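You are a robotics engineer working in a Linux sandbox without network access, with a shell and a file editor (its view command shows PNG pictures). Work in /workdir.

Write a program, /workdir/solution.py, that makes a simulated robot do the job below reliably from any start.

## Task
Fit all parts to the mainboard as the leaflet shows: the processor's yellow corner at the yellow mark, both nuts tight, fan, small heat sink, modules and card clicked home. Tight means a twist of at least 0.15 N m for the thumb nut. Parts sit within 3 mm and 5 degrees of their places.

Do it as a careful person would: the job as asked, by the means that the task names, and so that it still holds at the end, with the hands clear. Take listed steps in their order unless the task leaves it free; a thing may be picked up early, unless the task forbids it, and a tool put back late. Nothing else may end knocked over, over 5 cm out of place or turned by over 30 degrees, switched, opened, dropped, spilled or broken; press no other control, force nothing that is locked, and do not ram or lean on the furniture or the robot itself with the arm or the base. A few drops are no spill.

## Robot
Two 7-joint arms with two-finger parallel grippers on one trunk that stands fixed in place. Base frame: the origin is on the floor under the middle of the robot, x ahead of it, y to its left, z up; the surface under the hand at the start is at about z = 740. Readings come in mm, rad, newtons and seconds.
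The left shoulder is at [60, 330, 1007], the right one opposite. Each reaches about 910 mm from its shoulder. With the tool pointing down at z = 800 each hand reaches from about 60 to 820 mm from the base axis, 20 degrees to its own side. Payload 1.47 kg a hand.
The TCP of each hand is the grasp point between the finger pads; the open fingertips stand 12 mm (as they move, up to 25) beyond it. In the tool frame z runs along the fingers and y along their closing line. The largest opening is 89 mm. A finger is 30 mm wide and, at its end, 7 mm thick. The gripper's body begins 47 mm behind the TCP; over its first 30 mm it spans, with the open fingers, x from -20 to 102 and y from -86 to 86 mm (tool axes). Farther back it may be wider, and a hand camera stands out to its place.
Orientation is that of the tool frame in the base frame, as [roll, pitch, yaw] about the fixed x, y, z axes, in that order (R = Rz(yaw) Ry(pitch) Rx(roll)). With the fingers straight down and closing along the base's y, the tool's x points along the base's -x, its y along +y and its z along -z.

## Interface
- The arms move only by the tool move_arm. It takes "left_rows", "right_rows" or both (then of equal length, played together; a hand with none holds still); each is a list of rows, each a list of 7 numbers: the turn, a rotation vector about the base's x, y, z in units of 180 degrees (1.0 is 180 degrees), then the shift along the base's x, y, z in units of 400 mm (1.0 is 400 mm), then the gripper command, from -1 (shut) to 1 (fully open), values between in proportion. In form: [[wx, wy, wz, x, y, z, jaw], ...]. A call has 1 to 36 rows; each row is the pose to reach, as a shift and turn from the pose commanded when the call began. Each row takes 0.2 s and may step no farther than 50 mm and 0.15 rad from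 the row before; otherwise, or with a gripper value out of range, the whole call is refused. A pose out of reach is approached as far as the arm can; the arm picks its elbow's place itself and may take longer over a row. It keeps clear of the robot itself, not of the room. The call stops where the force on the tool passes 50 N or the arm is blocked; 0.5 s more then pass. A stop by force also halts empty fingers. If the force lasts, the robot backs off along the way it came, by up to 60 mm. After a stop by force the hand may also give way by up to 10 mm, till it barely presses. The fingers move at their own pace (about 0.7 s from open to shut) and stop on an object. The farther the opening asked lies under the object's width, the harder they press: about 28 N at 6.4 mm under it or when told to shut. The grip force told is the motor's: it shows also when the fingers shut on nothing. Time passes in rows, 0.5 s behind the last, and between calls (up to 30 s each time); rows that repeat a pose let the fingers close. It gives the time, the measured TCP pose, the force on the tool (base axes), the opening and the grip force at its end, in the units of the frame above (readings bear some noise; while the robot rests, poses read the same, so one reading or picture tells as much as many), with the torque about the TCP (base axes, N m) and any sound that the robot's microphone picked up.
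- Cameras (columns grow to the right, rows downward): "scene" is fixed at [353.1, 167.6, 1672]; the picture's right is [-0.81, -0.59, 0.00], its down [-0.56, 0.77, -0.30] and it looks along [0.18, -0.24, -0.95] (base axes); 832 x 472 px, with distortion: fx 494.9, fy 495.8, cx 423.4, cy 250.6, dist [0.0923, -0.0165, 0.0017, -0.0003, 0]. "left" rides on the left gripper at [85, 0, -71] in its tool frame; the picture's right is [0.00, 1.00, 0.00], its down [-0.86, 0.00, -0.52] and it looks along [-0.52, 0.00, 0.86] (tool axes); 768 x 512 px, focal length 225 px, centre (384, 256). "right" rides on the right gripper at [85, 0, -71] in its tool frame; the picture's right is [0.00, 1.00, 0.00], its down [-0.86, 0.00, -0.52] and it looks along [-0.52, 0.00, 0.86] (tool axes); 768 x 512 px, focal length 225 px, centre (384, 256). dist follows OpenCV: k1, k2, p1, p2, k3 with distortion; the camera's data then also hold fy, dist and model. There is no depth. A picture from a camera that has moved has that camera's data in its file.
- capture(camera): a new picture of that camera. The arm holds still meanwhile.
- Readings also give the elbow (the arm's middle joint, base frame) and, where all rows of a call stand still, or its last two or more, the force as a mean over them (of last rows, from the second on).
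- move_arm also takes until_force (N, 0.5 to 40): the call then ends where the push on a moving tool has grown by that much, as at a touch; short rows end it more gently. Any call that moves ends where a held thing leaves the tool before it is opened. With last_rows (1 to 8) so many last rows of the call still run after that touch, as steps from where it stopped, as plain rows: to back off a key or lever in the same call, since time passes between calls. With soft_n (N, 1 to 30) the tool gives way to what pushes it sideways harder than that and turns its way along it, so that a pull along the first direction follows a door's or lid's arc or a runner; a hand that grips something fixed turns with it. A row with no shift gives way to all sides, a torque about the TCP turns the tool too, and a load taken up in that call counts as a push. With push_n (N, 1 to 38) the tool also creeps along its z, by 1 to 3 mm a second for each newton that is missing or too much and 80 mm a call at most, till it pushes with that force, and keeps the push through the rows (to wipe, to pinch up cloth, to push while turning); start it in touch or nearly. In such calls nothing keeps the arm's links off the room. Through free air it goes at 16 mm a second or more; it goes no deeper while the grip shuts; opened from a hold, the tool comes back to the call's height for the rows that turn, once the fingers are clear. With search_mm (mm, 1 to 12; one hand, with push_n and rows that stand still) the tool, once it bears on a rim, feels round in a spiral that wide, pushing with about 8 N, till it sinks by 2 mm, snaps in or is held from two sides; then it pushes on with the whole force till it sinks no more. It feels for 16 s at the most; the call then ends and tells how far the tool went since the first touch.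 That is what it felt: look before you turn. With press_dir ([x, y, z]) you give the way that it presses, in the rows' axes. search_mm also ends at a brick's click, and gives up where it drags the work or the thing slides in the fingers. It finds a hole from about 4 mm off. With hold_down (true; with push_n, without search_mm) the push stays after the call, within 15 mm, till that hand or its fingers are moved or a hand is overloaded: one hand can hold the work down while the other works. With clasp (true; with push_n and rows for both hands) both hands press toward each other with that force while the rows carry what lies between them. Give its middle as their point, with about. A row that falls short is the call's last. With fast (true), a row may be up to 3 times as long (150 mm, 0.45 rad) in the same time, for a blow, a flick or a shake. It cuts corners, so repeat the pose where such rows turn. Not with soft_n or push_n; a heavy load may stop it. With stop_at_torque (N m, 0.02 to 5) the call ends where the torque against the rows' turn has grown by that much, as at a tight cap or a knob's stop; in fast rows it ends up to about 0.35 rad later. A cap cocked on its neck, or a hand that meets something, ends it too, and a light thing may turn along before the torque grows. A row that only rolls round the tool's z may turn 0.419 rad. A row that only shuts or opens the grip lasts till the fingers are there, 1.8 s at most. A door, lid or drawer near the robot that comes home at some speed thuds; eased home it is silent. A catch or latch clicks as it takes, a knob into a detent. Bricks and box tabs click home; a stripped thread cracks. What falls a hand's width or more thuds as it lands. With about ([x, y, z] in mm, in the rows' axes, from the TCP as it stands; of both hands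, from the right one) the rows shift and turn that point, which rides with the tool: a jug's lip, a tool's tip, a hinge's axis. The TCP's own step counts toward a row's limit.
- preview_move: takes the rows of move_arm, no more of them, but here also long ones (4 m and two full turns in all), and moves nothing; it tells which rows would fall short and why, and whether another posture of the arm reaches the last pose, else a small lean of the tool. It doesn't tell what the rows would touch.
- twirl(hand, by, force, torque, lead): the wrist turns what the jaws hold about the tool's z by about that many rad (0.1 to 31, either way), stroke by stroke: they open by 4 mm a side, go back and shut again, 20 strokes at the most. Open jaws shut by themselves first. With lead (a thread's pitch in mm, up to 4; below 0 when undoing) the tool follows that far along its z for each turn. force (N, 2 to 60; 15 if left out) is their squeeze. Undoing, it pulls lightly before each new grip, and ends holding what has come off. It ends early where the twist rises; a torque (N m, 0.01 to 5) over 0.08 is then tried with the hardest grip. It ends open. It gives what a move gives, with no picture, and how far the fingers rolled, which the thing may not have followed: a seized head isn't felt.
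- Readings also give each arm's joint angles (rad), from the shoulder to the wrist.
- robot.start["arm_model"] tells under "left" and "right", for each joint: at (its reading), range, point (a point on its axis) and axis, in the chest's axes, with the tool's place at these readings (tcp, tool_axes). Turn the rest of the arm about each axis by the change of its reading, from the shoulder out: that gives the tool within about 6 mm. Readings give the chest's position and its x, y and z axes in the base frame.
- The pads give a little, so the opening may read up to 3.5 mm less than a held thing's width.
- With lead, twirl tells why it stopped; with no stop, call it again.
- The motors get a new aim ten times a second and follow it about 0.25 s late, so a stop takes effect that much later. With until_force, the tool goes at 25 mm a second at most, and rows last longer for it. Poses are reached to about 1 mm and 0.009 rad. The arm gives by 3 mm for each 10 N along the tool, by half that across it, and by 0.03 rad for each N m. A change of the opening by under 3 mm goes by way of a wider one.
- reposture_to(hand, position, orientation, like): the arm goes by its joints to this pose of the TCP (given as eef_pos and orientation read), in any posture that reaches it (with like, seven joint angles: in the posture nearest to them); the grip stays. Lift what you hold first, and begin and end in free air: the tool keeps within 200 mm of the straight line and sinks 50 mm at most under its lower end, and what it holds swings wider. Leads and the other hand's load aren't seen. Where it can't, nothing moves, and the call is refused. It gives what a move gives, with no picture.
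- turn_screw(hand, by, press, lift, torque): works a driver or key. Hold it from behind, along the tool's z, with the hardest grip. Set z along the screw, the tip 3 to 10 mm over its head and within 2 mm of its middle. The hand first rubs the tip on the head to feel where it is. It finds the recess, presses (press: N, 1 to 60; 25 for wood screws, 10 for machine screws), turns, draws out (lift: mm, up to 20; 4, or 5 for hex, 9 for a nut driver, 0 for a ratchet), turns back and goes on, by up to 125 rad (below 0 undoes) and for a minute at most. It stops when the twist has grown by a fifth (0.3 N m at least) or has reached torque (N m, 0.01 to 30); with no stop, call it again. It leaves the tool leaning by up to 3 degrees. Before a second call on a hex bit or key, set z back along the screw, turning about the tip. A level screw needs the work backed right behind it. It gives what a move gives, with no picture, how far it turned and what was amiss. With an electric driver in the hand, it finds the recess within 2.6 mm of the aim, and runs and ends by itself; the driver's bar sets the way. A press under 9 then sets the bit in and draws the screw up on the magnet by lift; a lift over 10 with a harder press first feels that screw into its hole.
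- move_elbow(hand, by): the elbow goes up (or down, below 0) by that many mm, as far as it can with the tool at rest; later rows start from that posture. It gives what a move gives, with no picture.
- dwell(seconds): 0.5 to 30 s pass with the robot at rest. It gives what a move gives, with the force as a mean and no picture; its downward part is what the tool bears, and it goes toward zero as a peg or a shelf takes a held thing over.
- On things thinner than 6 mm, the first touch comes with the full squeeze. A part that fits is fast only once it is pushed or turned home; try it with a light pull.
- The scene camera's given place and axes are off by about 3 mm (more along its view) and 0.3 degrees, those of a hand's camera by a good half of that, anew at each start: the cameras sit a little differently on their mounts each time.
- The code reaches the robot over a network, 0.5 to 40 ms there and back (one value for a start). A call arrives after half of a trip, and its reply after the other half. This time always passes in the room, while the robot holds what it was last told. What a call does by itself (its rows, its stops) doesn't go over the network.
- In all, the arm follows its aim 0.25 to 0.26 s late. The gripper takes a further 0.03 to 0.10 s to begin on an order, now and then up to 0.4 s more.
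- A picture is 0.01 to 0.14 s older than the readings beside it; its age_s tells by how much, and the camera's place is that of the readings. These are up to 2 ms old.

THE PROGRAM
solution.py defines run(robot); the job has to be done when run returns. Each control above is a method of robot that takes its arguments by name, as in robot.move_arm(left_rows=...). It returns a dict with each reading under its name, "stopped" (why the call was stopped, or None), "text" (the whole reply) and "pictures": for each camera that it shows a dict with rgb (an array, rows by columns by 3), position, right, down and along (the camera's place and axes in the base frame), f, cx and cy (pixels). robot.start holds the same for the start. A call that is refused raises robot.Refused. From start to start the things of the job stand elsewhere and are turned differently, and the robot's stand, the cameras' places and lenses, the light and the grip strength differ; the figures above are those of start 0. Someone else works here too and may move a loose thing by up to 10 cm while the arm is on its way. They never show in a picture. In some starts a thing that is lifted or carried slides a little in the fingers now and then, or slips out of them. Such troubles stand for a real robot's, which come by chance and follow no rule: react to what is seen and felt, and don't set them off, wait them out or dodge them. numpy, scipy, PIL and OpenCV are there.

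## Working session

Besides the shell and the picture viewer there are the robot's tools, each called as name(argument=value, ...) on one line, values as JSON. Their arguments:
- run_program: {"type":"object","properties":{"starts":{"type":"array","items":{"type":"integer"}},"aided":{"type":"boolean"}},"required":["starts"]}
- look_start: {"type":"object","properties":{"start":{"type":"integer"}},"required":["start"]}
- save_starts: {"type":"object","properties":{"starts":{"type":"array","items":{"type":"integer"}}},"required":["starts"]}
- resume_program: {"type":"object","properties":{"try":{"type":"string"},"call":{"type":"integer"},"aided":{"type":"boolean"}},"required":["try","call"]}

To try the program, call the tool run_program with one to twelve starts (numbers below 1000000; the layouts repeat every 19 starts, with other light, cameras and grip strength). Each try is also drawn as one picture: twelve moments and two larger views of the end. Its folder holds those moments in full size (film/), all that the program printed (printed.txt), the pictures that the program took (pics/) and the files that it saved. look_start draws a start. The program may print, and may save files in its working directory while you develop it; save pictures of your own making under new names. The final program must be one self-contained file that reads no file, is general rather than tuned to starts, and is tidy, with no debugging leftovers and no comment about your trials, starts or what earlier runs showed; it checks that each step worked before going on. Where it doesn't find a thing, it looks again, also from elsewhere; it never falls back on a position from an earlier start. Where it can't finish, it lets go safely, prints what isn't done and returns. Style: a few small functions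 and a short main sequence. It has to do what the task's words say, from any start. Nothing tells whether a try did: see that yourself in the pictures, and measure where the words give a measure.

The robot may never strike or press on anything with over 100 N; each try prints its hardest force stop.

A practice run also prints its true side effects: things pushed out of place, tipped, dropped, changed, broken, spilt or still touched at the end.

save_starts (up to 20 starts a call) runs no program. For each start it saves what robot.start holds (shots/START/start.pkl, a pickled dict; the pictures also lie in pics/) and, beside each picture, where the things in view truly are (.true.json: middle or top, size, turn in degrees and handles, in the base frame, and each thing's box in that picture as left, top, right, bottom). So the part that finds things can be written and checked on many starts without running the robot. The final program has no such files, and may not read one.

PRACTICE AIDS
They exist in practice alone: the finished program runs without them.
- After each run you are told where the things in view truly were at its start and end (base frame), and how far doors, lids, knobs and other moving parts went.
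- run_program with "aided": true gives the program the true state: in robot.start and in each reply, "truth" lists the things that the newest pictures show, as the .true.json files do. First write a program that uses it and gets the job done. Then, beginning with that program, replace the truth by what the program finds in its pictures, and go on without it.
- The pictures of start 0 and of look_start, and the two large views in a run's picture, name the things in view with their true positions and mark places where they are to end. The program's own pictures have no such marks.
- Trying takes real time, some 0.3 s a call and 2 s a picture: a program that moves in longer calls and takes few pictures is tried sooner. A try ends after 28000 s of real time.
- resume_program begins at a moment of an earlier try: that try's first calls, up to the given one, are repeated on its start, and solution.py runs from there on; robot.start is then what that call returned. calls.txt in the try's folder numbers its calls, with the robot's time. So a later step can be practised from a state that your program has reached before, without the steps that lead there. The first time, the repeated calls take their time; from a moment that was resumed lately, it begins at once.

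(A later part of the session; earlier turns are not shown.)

View /tmp/m.png

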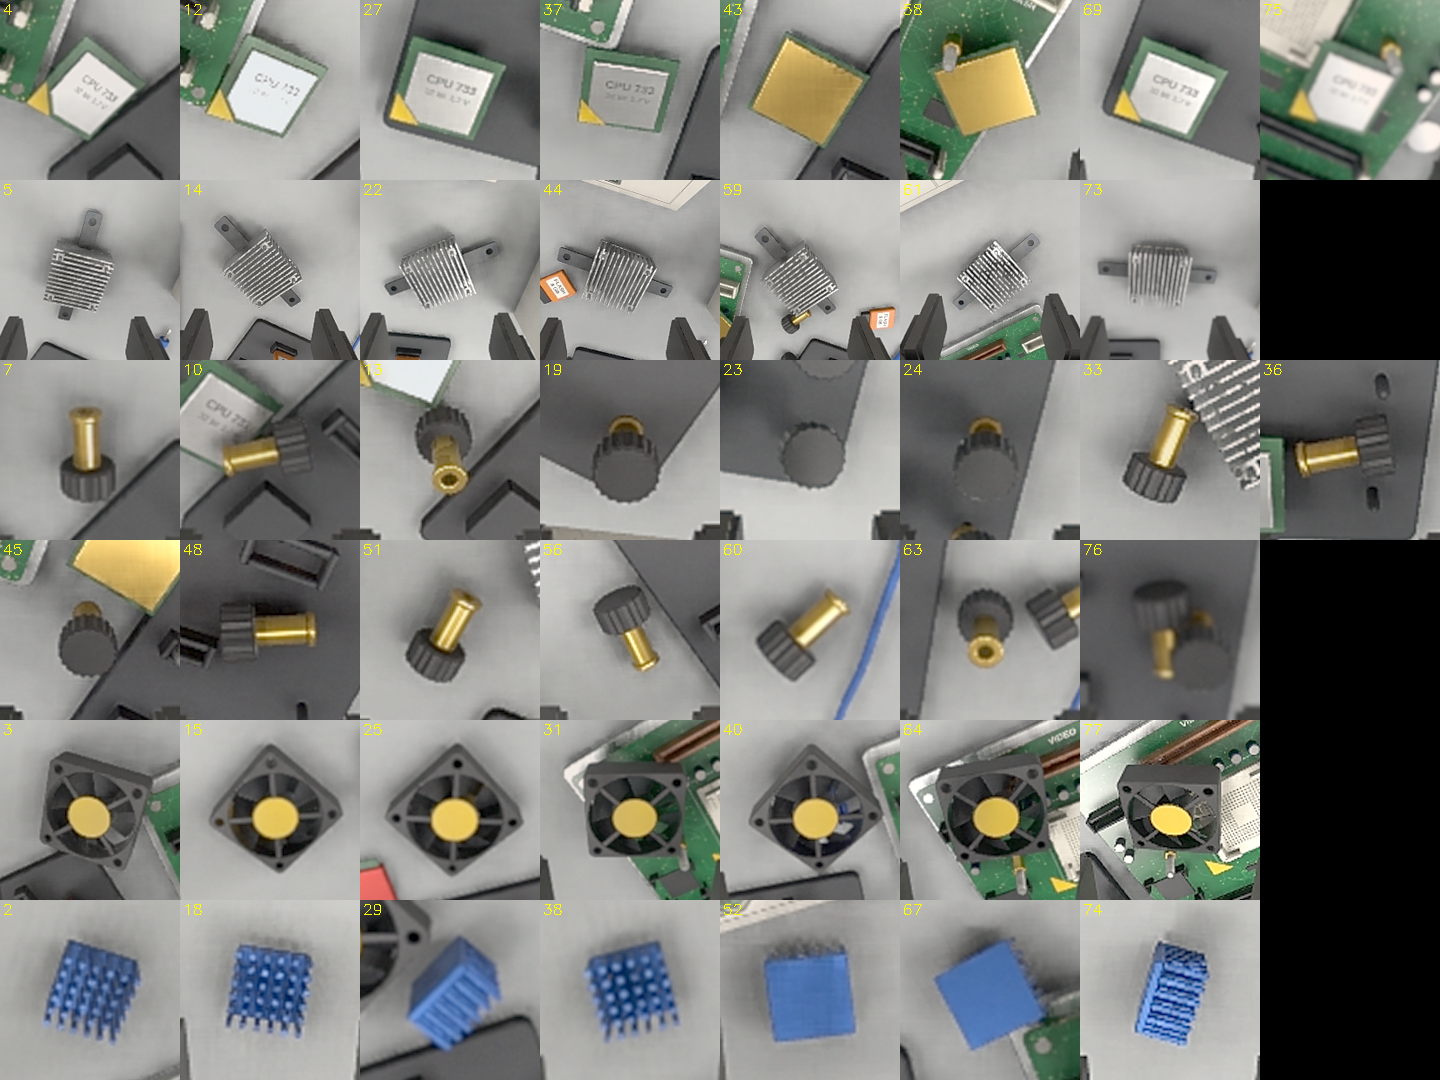

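View /tmp/m2.png

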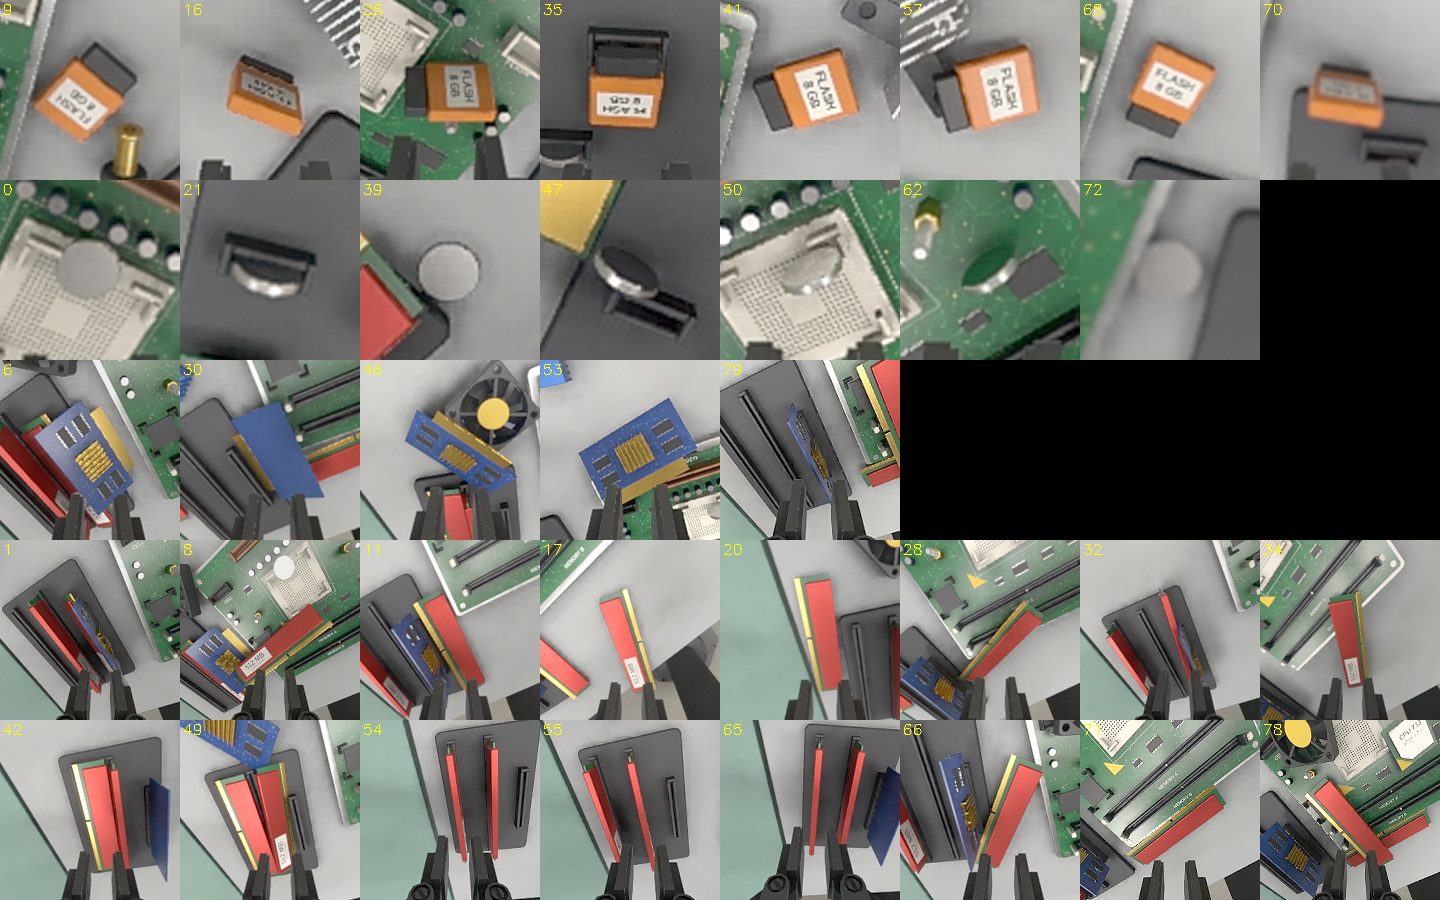

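```bash
cd /workdir; wc -l src/*.py dev/*; cat src/a_head.py src/b_shape.py src/c_kit.py
```

```text
    70 src/a_head.py
   103 src/b_shape.py
   115 src/c_kit.py
   164 src/d_fit.py
    83 src/e_search.py
   171 src/f_arm.py
   132 src/g_bench.py
   106 src/h_plan.py
   259 src/i_job.py
    44 dev/ba.py
     2 dev/build.sh
     8 dev/drops.py
    86 dev/geo.py
    39 dev/layouts.pkl
    32 dev/lib0.py
    87 dev/lib1.py
    62 dev/measure.py
    15 dev/mont.py
    59 dev/off.py
    15 dev/prof.py
    17 dev/res.sh
    25 dev/slippy.py
    45 dev/trace.py
  1739 total
"""Assembles the mainboard kit in the order of its leaflet.

Every thing is described by a few convex solids.  The hand cameras find a thing
by matching its top view, then by fitting its edges.  Each part is picked up,
measured in the fingers, pressed home by force and checked before the next.
Lengths are in mm, angles in degrees unless said otherwise.
"""
import collections
import dataclasses
import functools
import itertools
import math

import cv2
import numpy as np
from scipy.spatial.transform import Rotation

TABLE_Z = 740.0


class Trouble(Exception):
    """A step did not work."""


class Lost(Trouble):
    """A part is not where it was thought to be."""


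# ---------------------------------------------------------------- poses

def pose(x=0.0, y=0.0, z=0.0, yaw=0.0, pitch=0.0, roll=0.0):
    frame = np.eye(4)
    frame[:3, :3] = Rotation.from_euler("xyz", [roll, pitch, yaw], degrees=True).as_matrix()
    frame[:3, 3] = x, y, z
    return frame


def nudge(step):
    """The pose of a small shift (3 values) and rotation vector (3 values)."""
    frame = np.eye(4)
    frame[:3, :3] = cv2.Rodrigues(np.radians(step[3:6]))[0]
    frame[:3, 3] = step[:3]
    return frame


def gap(a, b):
    """Shift and rotation vector from pose a to pose b, in a's axes."""
    between = inv(a) @ b
    return np.r_[between[:3, 3], Rotation.from_matrix(between[:3, :3]).as_rotvec(degrees=True)]


def moved(frame, points):
    return np.asarray(points, float) @ frame[:3, :3].T + frame[:3, 3]


def raised(frame, height):
    return pose(z=height) @ frame


def yaw_of(frame):
    return math.degrees(math.atan2(-frame[0, 1], frame[1, 1]))


def unit(vectors):
    return vectors / np.maximum(np.linalg.norm(vectors, axis=-1, keepdims=True), 1e-9)


inv, norm = np.linalg.inv, np.linalg.norm


# ---------------------------------------------------------------- shapes

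GREY, WHITE, STEEL, ALLOY = (165, 165, 160), (220, 212, 190), (205, 203, 197), (140, 138, 133)
DARK, BLACK, PITCH = (64, 64, 63), (48, 47, 47), (30, 32, 31)
GREEN, YELLOW, BRASS, BROWN = (52, 100, 58), (232, 188, 50), (120, 90, 36), (100, 62, 40)
RED, ORANGE, BLUE, NAVY = (175, 48, 42), (228, 122, 60), (42, 70, 132), (42, 58, 108)


def prism(outline, low, high, colour):
    """A convex outline (anticlockwise) drawn out along z."""
    outline = np.array(outline, float)
    n = len(outline)
    corners = np.vstack([np.c_[outline, np.full(n, low)], np.c_[outline, np.full(n, high)]])
    sides = unit(np.roll(outline, -1, 0) - outline)
    normals = np.vstack([np.c_[sides[:, 1], -sides[:, 0], np.zeros(n)], [0, 0, -1], [0, 0, 1]])
    ring = [(i, (i + 1) % n) for i in range(n)]
    edges = ring + [(i + n, j + n) for i, j in ring] + [(i, i + n) for i in range(n)]
    return corners, normals, np.array(edges), colour


def box(x, y, half_x, half_y, low, high, colour, bevel=0.0):
    signs = [(1, -1), (1, 1), (-1, 1), (-1, -1)]
    outline = [(x + a * half_x, y + b * half_y) for a, b in signs]
    if bevel:
        outline = [(x + a * (half_x - bevel * cut), y + b * (half_y - bevel * (1 - cut)))
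                   for a, b in signs for cut in ((1, 0) if a * b < 0 else (0, 1))]
    return prism(outline, low, high, colour)


def disc(x, y, radius, low, high, colour, sides=12):
    angles = np.arange(sides) * 2 * np.pi / sides
    radius *= 3 / (1 + 2 * math.cos(math.pi / sides))
    return prism(np.c_[x + radius * np.cos(angles), y + radius * np.sin(angles)], low, high, colour)


class Shape:
    """Coloured convex solids in a thing's own frame, whose origin is under its middle."""

    def __init__(self, solids):
        corners, normals, edges, colours = zip(*solids)
        self.solids = list(solids)
        self.corners = np.vstack(corners)
        self.normals = np.vstack(normals)
        self.offsets = np.hstack([(c @ n.T).max(0) for c, n in zip(corners, normals)])
        firsts = np.cumsum([0] + [len(c) for c in corners])
        self.edges = np.vstack([e + first for e, first in zip(edges, firsts)])
        counts = [len(n) for n in normals]
        self.first_face = np.cumsum([0] + counts[:-1])
        self.owner = np.repeat(np.arange(len(counts)), counts)
        self.colours = np.array(colours, float)[self.owner]
        self.low, self.high = self.corners.min(0), self.corners.max(0)
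        self.dots = np.vstack([np.linspace(a, b, int(norm(b - a) / 7) + 2)[:-1]
                               for a, b in self.corners[self.edges]] + [self.corners])

    def distance(self, points, enough):
        """How far the nearest of the points is from the solids, up to `enough`; below 0 if inside."""
        points = points[((points > self.low - enough) & (points < self.high + enough)).all(1)]
        if not len(points):
            return enough
        return min(enough, np.maximum.reduceat(points @ self.normals.T - self.offsets, self.first_face, 1).min())

    def cast(self, frame, origin, rays):
        """Range and shaded colour of what each ray meets first."""
        origin, rays = moved(inv(frame), origin), rays @ frame[:3, :3]
        ranges, colours = np.full(len(rays), np.inf), np.zeros((len(rays), 3))
        walls = (np.array([self.low, self.high])[:, None] - origin) / (rays + 1e-12)
        near = np.flatnonzero(walls.min(0).max(1) <= walls.max(0).min(1))
        for some in np.array_split(near, len(near) // 2000 + 1):
            slope = (rays[some] @ self.normals.T + 1e-9).astype(np.float32)
            reach = (self.offsets - self.normals @ origin).astype(np.float32) / slope
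            enter = np.where(slope < 0, reach, -np.inf)
            first = np.maximum.reduceat(enter, self.first_face, 1)
            last = np.minimum.reduceat(np.where(slope > 0, reach, np.inf), self.first_face, 1)
            first[(first > last) | (first < 0)] = np.inf
            face = np.where(self.owner == first.argmin(1)[:, None], enter, -np.inf).argmax(1)
            light = 0.55 + 0.45 * np.clip(self.normals[face] @ frame[2, :3], 0, 1)
            ranges[some], colours[some] = first.min(1), self.colours[face] * light[:, None]
        return ranges, colours


def clearance(shape, frame, scene):
    """The least distance, up to 5, from a placed shape to a scene; below 0 if they overlap."""
    least = 5.0
    for other, other_frame in scene:
        between = inv(other_frame) @ frame
        least = other.distance(moved(between, shape.dots), least)
        if least >= 0:
            least = shape.distance(moved(inv(between), other.dots), least)
        if least < 0:
            break
    return least


def render(scene, origin, rays):
    """Range and colour along rays through a scene, a list of (shape, pose)."""
    ranges, colours = np.full(len(rays), np.inf), np.tile(np.array(GREY, float), (len(rays), 1))
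    for shape, frame in scene:
        new_ranges, new_colours = shape.cast(frame, origin, rays)
        nearer = new_ranges < ranges
        ranges[nearer], colours[nearer] = new_ranges[nearer], new_colours[nearer]
    return ranges, colours


# ---------------------------------------------------------------- the kit

def triangle(x, y, leg, height):
    return prism([(x, y), (x + leg, y), (x, y + leg)], height - 0.5, height, YELLOW)


def both(values=(1,)):
    return [sign * value for value in values for sign in (-1, 1)]


BOARD = Shape(
    [box(0, 0, 89.4, 89.4, 0, 7.6, STEEL, 2), box(0, 0, 85, 85, 9.1, 15.5, GREEN, 1),
     box(0, 18, 26, 26, 15.5, 20, WHITE), triangle(-37.1, -19.1, 14.3, 15.7),
     box(-66, -15, 11, 11, 15.5, 17, DARK), box(62, -20, 9, 6.2, 15.5, 17, DARK),
     box(0, 72, 36.1, 4.25, 15.5, 26, BROWN), box(-68, 58, 12.8, 4.4, 15.5, 27, PITCH),
     box(68, 58, 15, 6.5, 15.5, 26, WHITE)]
    + [box(0, y, 70, 3.9, 15.5, 23.6, PITCH) for y in (-43, -67)]
    + [box(x, y, 1.5, 3.9, 23.6, 32, PITCH) for x in both([68.5]) for y in (-43, -67)]
    + [box(x, 18 + y, 6.5, 6.5, 20, 27.2, WHITE) for x in both([17]) for y in both([17])]
    + [box(-66 + a * x, -15 + b * y, 15.5 - x, 15.5 - y, 15.5, 21.8, PITCH)
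       for a in both() for b in both() for x, y in ((14.5, 11.7), (11.7, 14.5))]
    + [disc(x, y, 2.8, 15.5, 16.5, STEEL, 8) for x in both([79]) for y in both([79])]
    + [disc(x, 18, 4, 15.5, 28.5, BRASS, 6) for x in both([50])]
    + [disc(x, 18, 2.5, 28.5, 45, STEEL, 6) for x in both([50])])
PARTS_HOLDER = Shape(
    [box(0, 0, 50, 78, 0, 8, BLACK, 3), box(-24, -44, 13, 13, 8, 18, BLACK),
     box(-26, 8, 13.5, 4.9, 8, 17, BLACK), box(0, 54, 15.5, 6.5, 8, 17, BLACK)])
CARD_HOLDER = Shape(
    [box(0, 0, 50, 78, 0, 8, BLACK, 3), box(35, 0, 4, 36, 8, 17, BLACK)]
    + [box(x, 0, 3.9, 70, 8, 15, BLACK) for x in (-35, 0)])
PROCESSOR = Shape(
    [box(0, 0, 20, 20, 2, 4, GREEN), box(0, 0, 18, 18, 0, 2, BRASS), triangle(-19.6, -19.6, 13.2, 4.2),
     prism([(15.8, -15.8), (15.8, 15.8), (-15.8, 15.8), (-15.8, -7.9), (-7.9, -15.8)], 4, 6.85, STEEL)])
LARGE_SINK = Shape(
    [box(0, 0, 26, 26, 0, 7, ALLOY), box(0, 0, 25, 25.8, 7, 7.1, DARK), box(0, 0, 58.2, 7.2, 4.6, 5.9, BLACK, 1)]
    + [box(x, 0, 0.5, 26, 7, 25.6, ALLOY) for x in np.linspace(-25.5, 25.5, 13)])
NUT = Shape([disc(0, 0, 10.8, 22.7, 32.5, DARK), disc(0, 0, 4.6, 3, 22.7, BRASS, 8), disc(0, 0, 6.2, 0, 3, BRASS, 8)])
FAN = Shape([box(0, 0, 25, 25, 0, 15, BLACK, 2), disc(0, 0, 10.9, 14, 15.1, YELLOW)])
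SMALL_SINK = Shape([box(0, 0, 13, 13, 0, 18, BLUE)])
FLASH = Shape([box(0, 0, 13.6, 3.5, 12, 38, ORANGE), box(0, 0, 12, 3, 0, 12, BLACK),
               box(0, -3.3, 11.4, 0.3, 18, 32, WHITE)])
CELL = Shape([disc(0, 0, 10, -1.5, 1.5, STEEL, 16)])
CARD = Shape([box(0, 0, 45.8, 0.8, 12.5, 58.5, NAVY), box(0, 0, 33, 0.8, 0, 12.5, NAVY),
              box(0, -3.1, 13, 2.3, 21, 44.3, BRASS)])
MEMORY = Shape([box(0, 0, 61.6, 3, 9.7, 32.2, RED), box(0, 0, 66.5, 0.8, 0, 30.5, GREEN),
                box(-31, -2.8, 24, 0.3, 13, 30, WHITE)])


@dataclasses.dataclass(eq=False)
class Thing:
    """Something of the job.  Its place is kept relative to its base: a holder, a hand or the board."""
    name: str
    shape: Shape
    base: object = None
    place: np.ndarray = None
    period: int = 360       # it looks and fits the same after this turn
    ribs: float = 0         # pitch of a pattern along x that can mislead a fit

    @property
    def frame(self):
        return self.place if self.base is None else self.base.frame @ self.place

    @property
    def known(self):
        return self.place is not None and getattr(self.base, "known", True)

    def alike(self, frame):
        """The poses that cannot be told from this one."""
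        return [frame @ pose(yaw=turn) for turn in range(0, 360, self.period)]

    def put(self, frame, base=None):
        self.base, self.place = base, frame if base is None else inv(base.frame) @ frame


@dataclasses.dataclass(eq=False)
class Part(Thing):
    seat: np.ndarray = None   # its pose on the board
    pinches: tuple = ()       # closing axes, middle and half sizes of the blocks that the fingers can grip
    fastening: str = "click"
    push: float = 4           # the force that brings it home, N
    entry: float = 12         # height over the seat where it may first touch the board
    release: float = 0        # height over the seat where the hand has to let go of it
    home: tuple = None

    def __post_init__(self):
        self.home = self.base, self.place


def kit():
    """The board, the holders, and the parts in the order of the leaflet."""
    board, rack, stand = Thing("mainboard", BOARD), Thing("parts holder", PARTS_HOLDER), Thing("card holder", CARD_HOLDER)
    parts = [Part("processor", PROCESSOR, rack, pose(-24, -44, 18), seat=pose(0, 18, 20), fastening="press", push=10,
                  release=8.4, pinches=(("xy", (0, 0, 3), (20, 20, 1)), ("z", (0, 0, 3.4), (14, 14, 3.4)))),
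             Part("large heat sink", LARGE_SINK, period=180, ribs=4.25, seat=pose(0, 18, 26.8), fastening="rest", entry=16,
                  pinches=(("y", (0, 0, 13), (26, 26, 12.6)), ("x", (0, 0, 16.6), (26, 26, 9))))]
    parts += [Part(f"{which} thumb nut", NUT, rack, pose(30, y, 8), period=30, seat=pose(x, 18, 32.7), fastening="screw",
                   entry=14, release=4.9, pinches=(("y", (0, 0, 27.6), (1, 10.8, 4.9)), ("y", (0, 0, 13), (1, 4.6, 9)),
                                                   ("z", (0, 0, 16.25), (4, 4, 16.25))))
              for which, y, x in (("first", -6, 50), ("second", -52, -50))]
    parts += [Part("fan", FAN, period=90, seat=pose(0, 18, 51.5), push=10, entry=8,
                   pinches=(("y", (0, 0, 7.5), (23, 25, 7.5)), ("z", (0, 0, 7.5), (24, 24, 7.5)))),
              Part("small heat sink", SMALL_SINK, period=90, seat=pose(-66, -15, 16.8), push=10, entry=6,
                   pinches=(("y", (0, 0, 9), (13, 13, 9)), ("z", (0, 0, 9), (13, 13, 9)))),
              Part("flash module", FLASH, rack, pose(0, 54, 8), seat=pose(68, 58, 17), push=15,
                   pinches=(("y", (0, 0, 25), (13.6, 3.5, 13)), ("x", (0, 0, 25), (13.6, 3.5, 13)),
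                            ("z", (0, 0, 19), (12, 3, 19)))),
              Part("clock cell", CELL, rack, pose(-26, 8, 18, roll=90), period=45, seat=pose(-68, 58, 26.6, roll=90),
                   fastening="rest", release=0.6, pinches=(("z", (0, 0, 0), (7, 7, 1.5)), ("y", (0, 0, 0), (1, 10, 1.5)))),
              Part("video card", CARD, stand, pose(35, 0, 8, 90, 0, 2), seat=pose(0, 72, 16.8), push=21,
                   pinches=(("y", (0, -2.3, 32.6), (13, 3.1, 11.6)), ("y", (0, 0, 35.5), (45, 0.8, 23)),
                            ("z", (0, 0, 29.25), (33, 0.8, 29.25))))]
    parts += [Part(f"{which} memory module", MEMORY, stand, pose(x, 0, 8, 90, 0, 2), seat=pose(0, y, 17), push=21, entry=16,
                   pinches=(("y", (0, 0, 21), (61, 3.2, 11.2)), ("z", (0, 0, 16.1), (61, 0.8, 16.1))))
              for which, x, y in (("first", 0, -43), ("second", -35, -67))]
    return board, [rack, stand], parts
```

```bash
cd /workdir; cat src/d_fit.py src/e_search.py
```

```text
# ---------------------------------------------------------------- seeing

OPPONENT = np.array([[1 / 3, 1 / 3, 1 / 3], [1, -1, 0], [0.5, 0.5, -1]])
CLAW = (255, 0, 255)


def fingertip(width):
    """How far the fingertips stand beyond the TCP at an opening."""
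    return 55 * math.sqrt(1 - ((width - 18) / 110) ** 2) - 30


@functools.cache
def hand_shape(width):
    """Fingers, links, body and camera in the tool frame."""
    tip, half = fingertip(width), width / 2
    solids = [box(7, 0, 30, 50, -77, -45, CLAW), box(0, 0, 50, 55, -220, -77, CLAW),
              box(84, 0, 22, 30, -110, -47, CLAW)]
    finger = [(0, 0), (7, 0), (13, -30), (0, -37)]
    link = [(13, -30), (42, -58), (42, -90), (10, -90), (3, -37)]
    for side, outline in itertools.product((1, -1), (finger, link)):
        outline = [(side * (half + y), tip + z) for y, z in outline][::-side]
        corners, normals, edges, colour = prism(outline, -15.5, 15.5, CLAW)
        solids.append((corners[:, [2, 0, 1]], normals[:, [2, 0, 1]], edges, colour))
    return Shape(solids)


class View:
    """One picture of a hand camera, with the camera's pose and the hand that hides part of it."""

    def __init__(self, picture, arm):
        self.image = (picture["rgb"] * arm.gain).astype(np.float32)
        self.hand, self.camera = arm.frame, arm.frame @ arm.mount
        self.focal, self.centre = picture["f"], np.array([picture["cx"], picture["cy"]]) - 0.5
        self.hidden = [(hand_shape(round(arm.width)), arm.frame)]

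    def clear(self):
        """For each block of 4 x 4 pixels, whether the hand leaves it free."""
        pixels = grid_over(np.array([(2, 2), self.image.shape[1::-1]]), 4)
        ranges = render(self.hidden, self.camera[:3, 3], self.rays(pixels.reshape(-1, 2)))[0]
        return np.isinf(ranges).reshape(pixels.shape[:2])

    def project(self, points, camera=None):
        local = moved(inv(self.camera if camera is None else camera), points)
        return self.focal * local[..., :2] / np.maximum(local[..., 2:], 1.0) + self.centre

    def rays(self, pixels):
        flat = (pixels - self.centre) / self.focal
        return unit(np.c_[flat, np.ones(len(flat))]) @ self.camera[:3, :3].T

    def inside(self, pixels):
        return ((pixels > 6) & (pixels < np.array(self.image.shape[1::-1]) - 7)).all(-1)

    def sample(self, pixels):
        return cv2.remap(self.image, pixels.astype(np.float32), None, cv2.INTER_LINEAR)

    def colours(self, points):
        """The colours at a table of points in the room, and which of the points are in sight."""
        pixels = self.project(points)
        seen = self.inside(pixels)
        seen[seen] = self.clear[tuple(pixels[seen].T.astype(int) // 4)]
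        return self.sample(pixels), seen


def rarity(kinds):
    """Weights that let a few samples of one kind count beside many of another."""
    _, group, counts = np.unique(np.round(kinds), axis=0, return_inverse=True, return_counts=True)
    return (counts[group] + 4.0) ** -0.5


def visible_edges(shape, frame, view, others, limit=500):
    """Points on the shape's edges where the view should show a clear change of colour."""
    ends = shape.corners[shape.edges]
    seen = view.project(moved(frame, ends))
    lengths = np.minimum(norm(seen[:, 1] - seen[:, 0], axis=1), 600)
    counts = np.round(lengths / max(3.0, lengths.sum() / (6 * limit))).astype(int)
    edge = np.repeat(np.arange(len(ends)), counts)
    share = (np.arange(len(edge)) - np.repeat(np.cumsum(counts) - counts, counts) + 0.5) / counts[edge]
    points = ends[edge, 0] + share[:, None] * (ends[edge, 1] - ends[edge, 0])
    placed = moved(frame, points)
    pixels = view.project(placed)
    across = unit(seen[edge, 1] - seen[edge, 0]) @ [[0, 1], [-1, 0]]
    scene, eye = [(shape, frame)] + others + view.hidden, view.camera[:3, 3]
    keep = view.inside(pixels)
    keep[keep] = render(scene, eye, view.rays(pixels[keep]))[0] > norm(placed[keep] - eye, axis=1) - 0.4
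    points, pixels, across, edge = points[keep], pixels[keep], across[keep], edge[keep]
    a, b, c, d = (render(scene, eye, view.rays(pixels + s * across))[1] for s in (-1.6, -0.2, 0.2, 1.6))
    change, wide = (c - b) @ OPPONENT.T, (d - a) @ OPPONENT.T
    keep = (norm(change, axis=1) > 22) & (norm(wide - change, axis=1) < 0.5 * norm(change, axis=1))
    keep &= (a[:, 1] > 0) & (d[:, 1] > 0)
    kinds = np.c_[change / 30, abs(unit(ends[edge, 1] - ends[edge, 0]))][keep]
    return points[keep], across[keep], change[keep], rarity(kinds)


def edge_evidence(view, pixels, across, change, reach):
    """How strongly each expected change shows, at each half pixel along `across`."""
    steps = np.arange(-reach - 1, reach + 1.1, 0.5)
    line = pixels[:, None] + steps[:, None] * across[:, None]
    along = across[:, None] @ [[0, 1], [-1, 0]]
    profile = sum(view.sample(line + s * along) for s in (-1, 0, 1)) @ OPPONENT.T / 3
    slope = profile[:, 4:] - profile[:, :-4] + profile[:, 3:-1] - profile[:, 1:-3]
    evidence = np.maximum((slope * unit(change)[:, None]).sum(2), 0)
    evidence *= (evidence / (norm(slope, axis=2) + 1e-6)) ** 2
    return evidence / np.maximum(8, 0.18 * norm(change, axis=1))[:, None]


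def edge_peaks(evidence, reach):
    """For each half pixel, the offset and strength (up to 1) of the edge that is nearest to it."""
    before, top, after = evidence[:, :-2], evidence[:, 1:-1], evidence[:, 2:]
    steps = np.arange(-reach + 0.5, reach, 0.5)
    offsets = steps + 0.25 * (after - before) / np.maximum(2 * top - before - after, 1e-6)
    strength = np.minimum(top / 4, 1) * ((top >= before) & (top > after) & (top > 1))
    nearest = (strength[:, None] / (1 + np.square(steps - steps[:, None]) / 2)).argmax(2)
    return np.take_along_axis(offsets, nearest, 1), np.take_along_axis(strength, nearest, 1)


def settle(predict, edges, views, slack, reach):
    """The small step that lays predict(step) on the pictures' edges, and the share that it meets."""
    slack, start = np.array(slack, float), predict(np.zeros(len(slack)))
    offsets, strength = edge_peaks(np.vstack([edge_evidence(view, p, e[1], e[2], reach)
                                              for view, p, e in zip(views, start, edges)]), reach)
    start, across = np.vstack(start), np.vstack([e[1] for e in edges])
    weights, rows = np.hstack([e[3] for e in edges]), np.arange(len(start))
    slopes = np.array([((np.vstack(predict(d)) - start) * across).sum(1) / 0.05
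                       for d in 0.05 * np.eye(len(slack))]).T

    def misses(steps):
        shifts = steps @ slopes.T
        cells = np.clip(np.round(2 * (shifts + reach) - 1).astype(int), 0, offsets.shape[1] - 1)
        return offsets[rows, cells] - shifts, strength[rows, cells]

    steps, dice = np.zeros((1, len(slack))), np.random.default_rng(0)
    spread = np.minimum(slack, reach / np.maximum(abs(slopes).max(0), 1e-6))
    scans = np.vstack([share * np.diag(spread) for share in np.linspace(-1, 1, 41)])
    for blur in (2.0, 1.4, 1.0) if reach > 3 else ():
        scatter = spread * dice.normal(0, 0.4, (600, len(slack)))
        steps = np.vstack([steps, steps[0] + scans, dice.choice(steps, len(scatter)) + scatter])
        miss, strong = misses(steps)
        merit = strong / (1 + np.square(miss / blur)) @ weights / weights.sum()
        steps, spread = steps[np.argsort(0.02 * np.square(steps / slack).sum(1) - merit)[:25]], spread / 2.5
    step = steps[0]
    for scale in np.geomspace(1.5, 0.4, 8):
        miss, strong = misses(step)
        weight = weights / weights.mean() * (strong > 0) / (1 + np.square(miss / scale)) ** 2
        stiffness = slopes.T @ (slopes * weight[:, None]) + np.diag(2 / np.square(slack))
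        step = np.linalg.solve(stiffness, slopes.T @ (weight * (miss + slopes @ step)))
    return step, ((strong > 0) & (abs(miss) < 1)) @ weights / weights.sum()


ON_TABLE = (8, 8, 0.001, 0.001, 0.001, 8)


def fit(shape, frame, views, others=(), slack=ON_TABLE, reaches=(14, 10, 2.5)):
    """The shape's pose refined on the views, and the share of its edges that they confirm."""
    score = 0.0
    for reach in reaches:
        edges = [visible_edges(shape, frame, view, list(others)) for view in views]
        used = [(view, e) for view, e in zip(views, edges) if len(e[0]) >= 8]
        if not used:
            return frame, 0.0
        step, score = settle(lambda s: [v.project(moved(frame @ nudge(s), e[0])) for v, e in used],
                             [e for _, e in used], [v for v, _ in used], slack, reach)
        frame = frame @ nudge(step)
    return frame, score


TABLE_AREA = np.array([[330.0, -440.0], [920.0, 440.0]])


def tones(colours):
    """Colours as brightness and hue, scaled so that 1 is a clear difference."""
    parts = colours @ OPPONENT.T.astype(np.float32)
    level, hue = parts[..., :1] + 30, parts[..., 1:]
    return np.concatenate([2 * np.log(level), 5 * hue / (level + norm(hue, axis=-1, keepdims=True))], -1)


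def match(a, b):
    return np.exp(-0.7 * np.square(a - b).sum(-1))


def grid_over(area, step):
    return np.stack(np.meshgrid(*(np.arange(a, b, step) for a, b in area.T), indexing="ij"), -1)


def lifted(points, height):
    return np.concatenate([points, np.full((*points.shape[:-1], 1), height)], -1)


def table_gain(view):
    """The factors that bring the bare table in a picture to its plain grey."""
    colours, seen = view.colours(lifted(grid_over(np.array([[420, -220], [780, 220]]), 6), TABLE_Z))
    colours = colours[seen & (np.ptp(colours, axis=-1) < 0.25 * colours.mean(-1))]
    bright = np.argsort(colours.sum(1))[len(colours) // 2:len(colours) * 9 // 10]
    return GREY / np.median(colours[bright], 0)


def candidates(group, views, area, period=360, count=4, step=3.0):
    """The poses on the table where a group of shapes, seen from above, best matches the views."""
    corners = np.vstack([moved(frame, shape.corners) for shape, frame in group])[:, :2]
    extent = np.array([corners.min(0) - 7, corners.max(0) + 7])
    spots = grid_over(extent, math.sqrt(np.ptp(extent, axis=0).prod() / 600)).reshape(-1, 2)
    ranges, colours = render(group, np.array([0, 0, 1e4]), unit(lifted(spots, -1e4)))
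    heights = np.round(np.maximum(1e4 - ranges, 0) / 4) * 4
    exposed = (heights - heights[:, None] < 8 + 0.8 * norm(spots - spots[:, None], axis=-1)).all(1)
    spots, heights, colours = spots[exposed], heights[exposed], colours[exposed]
    kinds, kind = np.unique(np.c_[heights, colours], axis=0, return_inverse=True)
    grid, pad = grid_over(area, step), int(norm(spots, axis=1).max() / step) + 2
    fields = []
    for height in np.unique(heights):
        pictured, seen = zip(*(view.colours(lifted(grid, TABLE_Z + height)) for view in views))
        pictured, seen = tones(np.array(pictured)), np.array(seen)
        for colour in kinds[kinds[:, 0] == height, 1:]:
            field = ((match(pictured, tones(colour)) * seen).sum(0) + 0.1) / (seen.sum(0) + 0.5)
            fields.append(np.pad(field.astype(np.float32), pad))
    yaws, weights = np.arange(0, period, min(10, 200 // pad)), rarity(colours)
    inner = (colours != GREY).any(1).astype(int)
    weights = (weights / np.bincount(inner, weights)[inner]).tolist()
    scores = np.zeros((len(yaws), 2, *grid.shape[:2]), np.float32)
    for score, yaw in zip(scores, yaws):
        cells = np.round(spots @ pose(yaw=yaw)[:2, :2].T / step).astype(int) + pad
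        for (i, j), k, half, weight in zip(cells, kind, inner, weights):
            score[half] += weight * fields[k][i:i + grid.shape[0], j:j + grid.shape[1]]
    scores = scores[:, 0] * scores[:, 1] ** 2
    found = []
    for _ in range(count):
        turn, i, j = np.unravel_index(scores.argmax(), scores.shape)
        found.append((pose(*grid[i, j], TABLE_Z, yaws[turn]), float(scores[turn, i, j])))
        alike = abs((yaws - yaws[turn] + period / 2) % period - period / 2) < 50
        scores[alike[:, None, None] & (norm(grid - grid[i, j], axis=-1) < 10 + pad)] = 0
    return found


def likeness(shape, frame, views, others=()):
    """How well the colours in the views agree with the shape, where it should be in sight."""
    total = worth = 0.0
    for view in views:
        corners = view.project(moved(frame, shape.corners))
        extent = np.clip([corners.min(0), corners.max(0) + 1], 0, view.image.shape[1::-1])
        pixels = grid_over(extent, max(1, math.sqrt(np.ptp(extent, axis=0).prod() / 1500))).reshape(-1, 2)
        eye, rays = view.camera[:3, 3], view.rays(pixels)
        ranges, colours = shape.cast(frame, eye, rays)
        front = view.inside(pixels) & (ranges < render(list(others) + view.hidden, eye, rays)[0])
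        if front.sum() > 10:
            agree = match(tones(view.sample(pixels[None, front])[0]), tones(colours[front]))
            weights = rarity(colours[front])
            total, worth = total + agree @ weights, worth + weights.sum()
    return total / (worth + 1)
```

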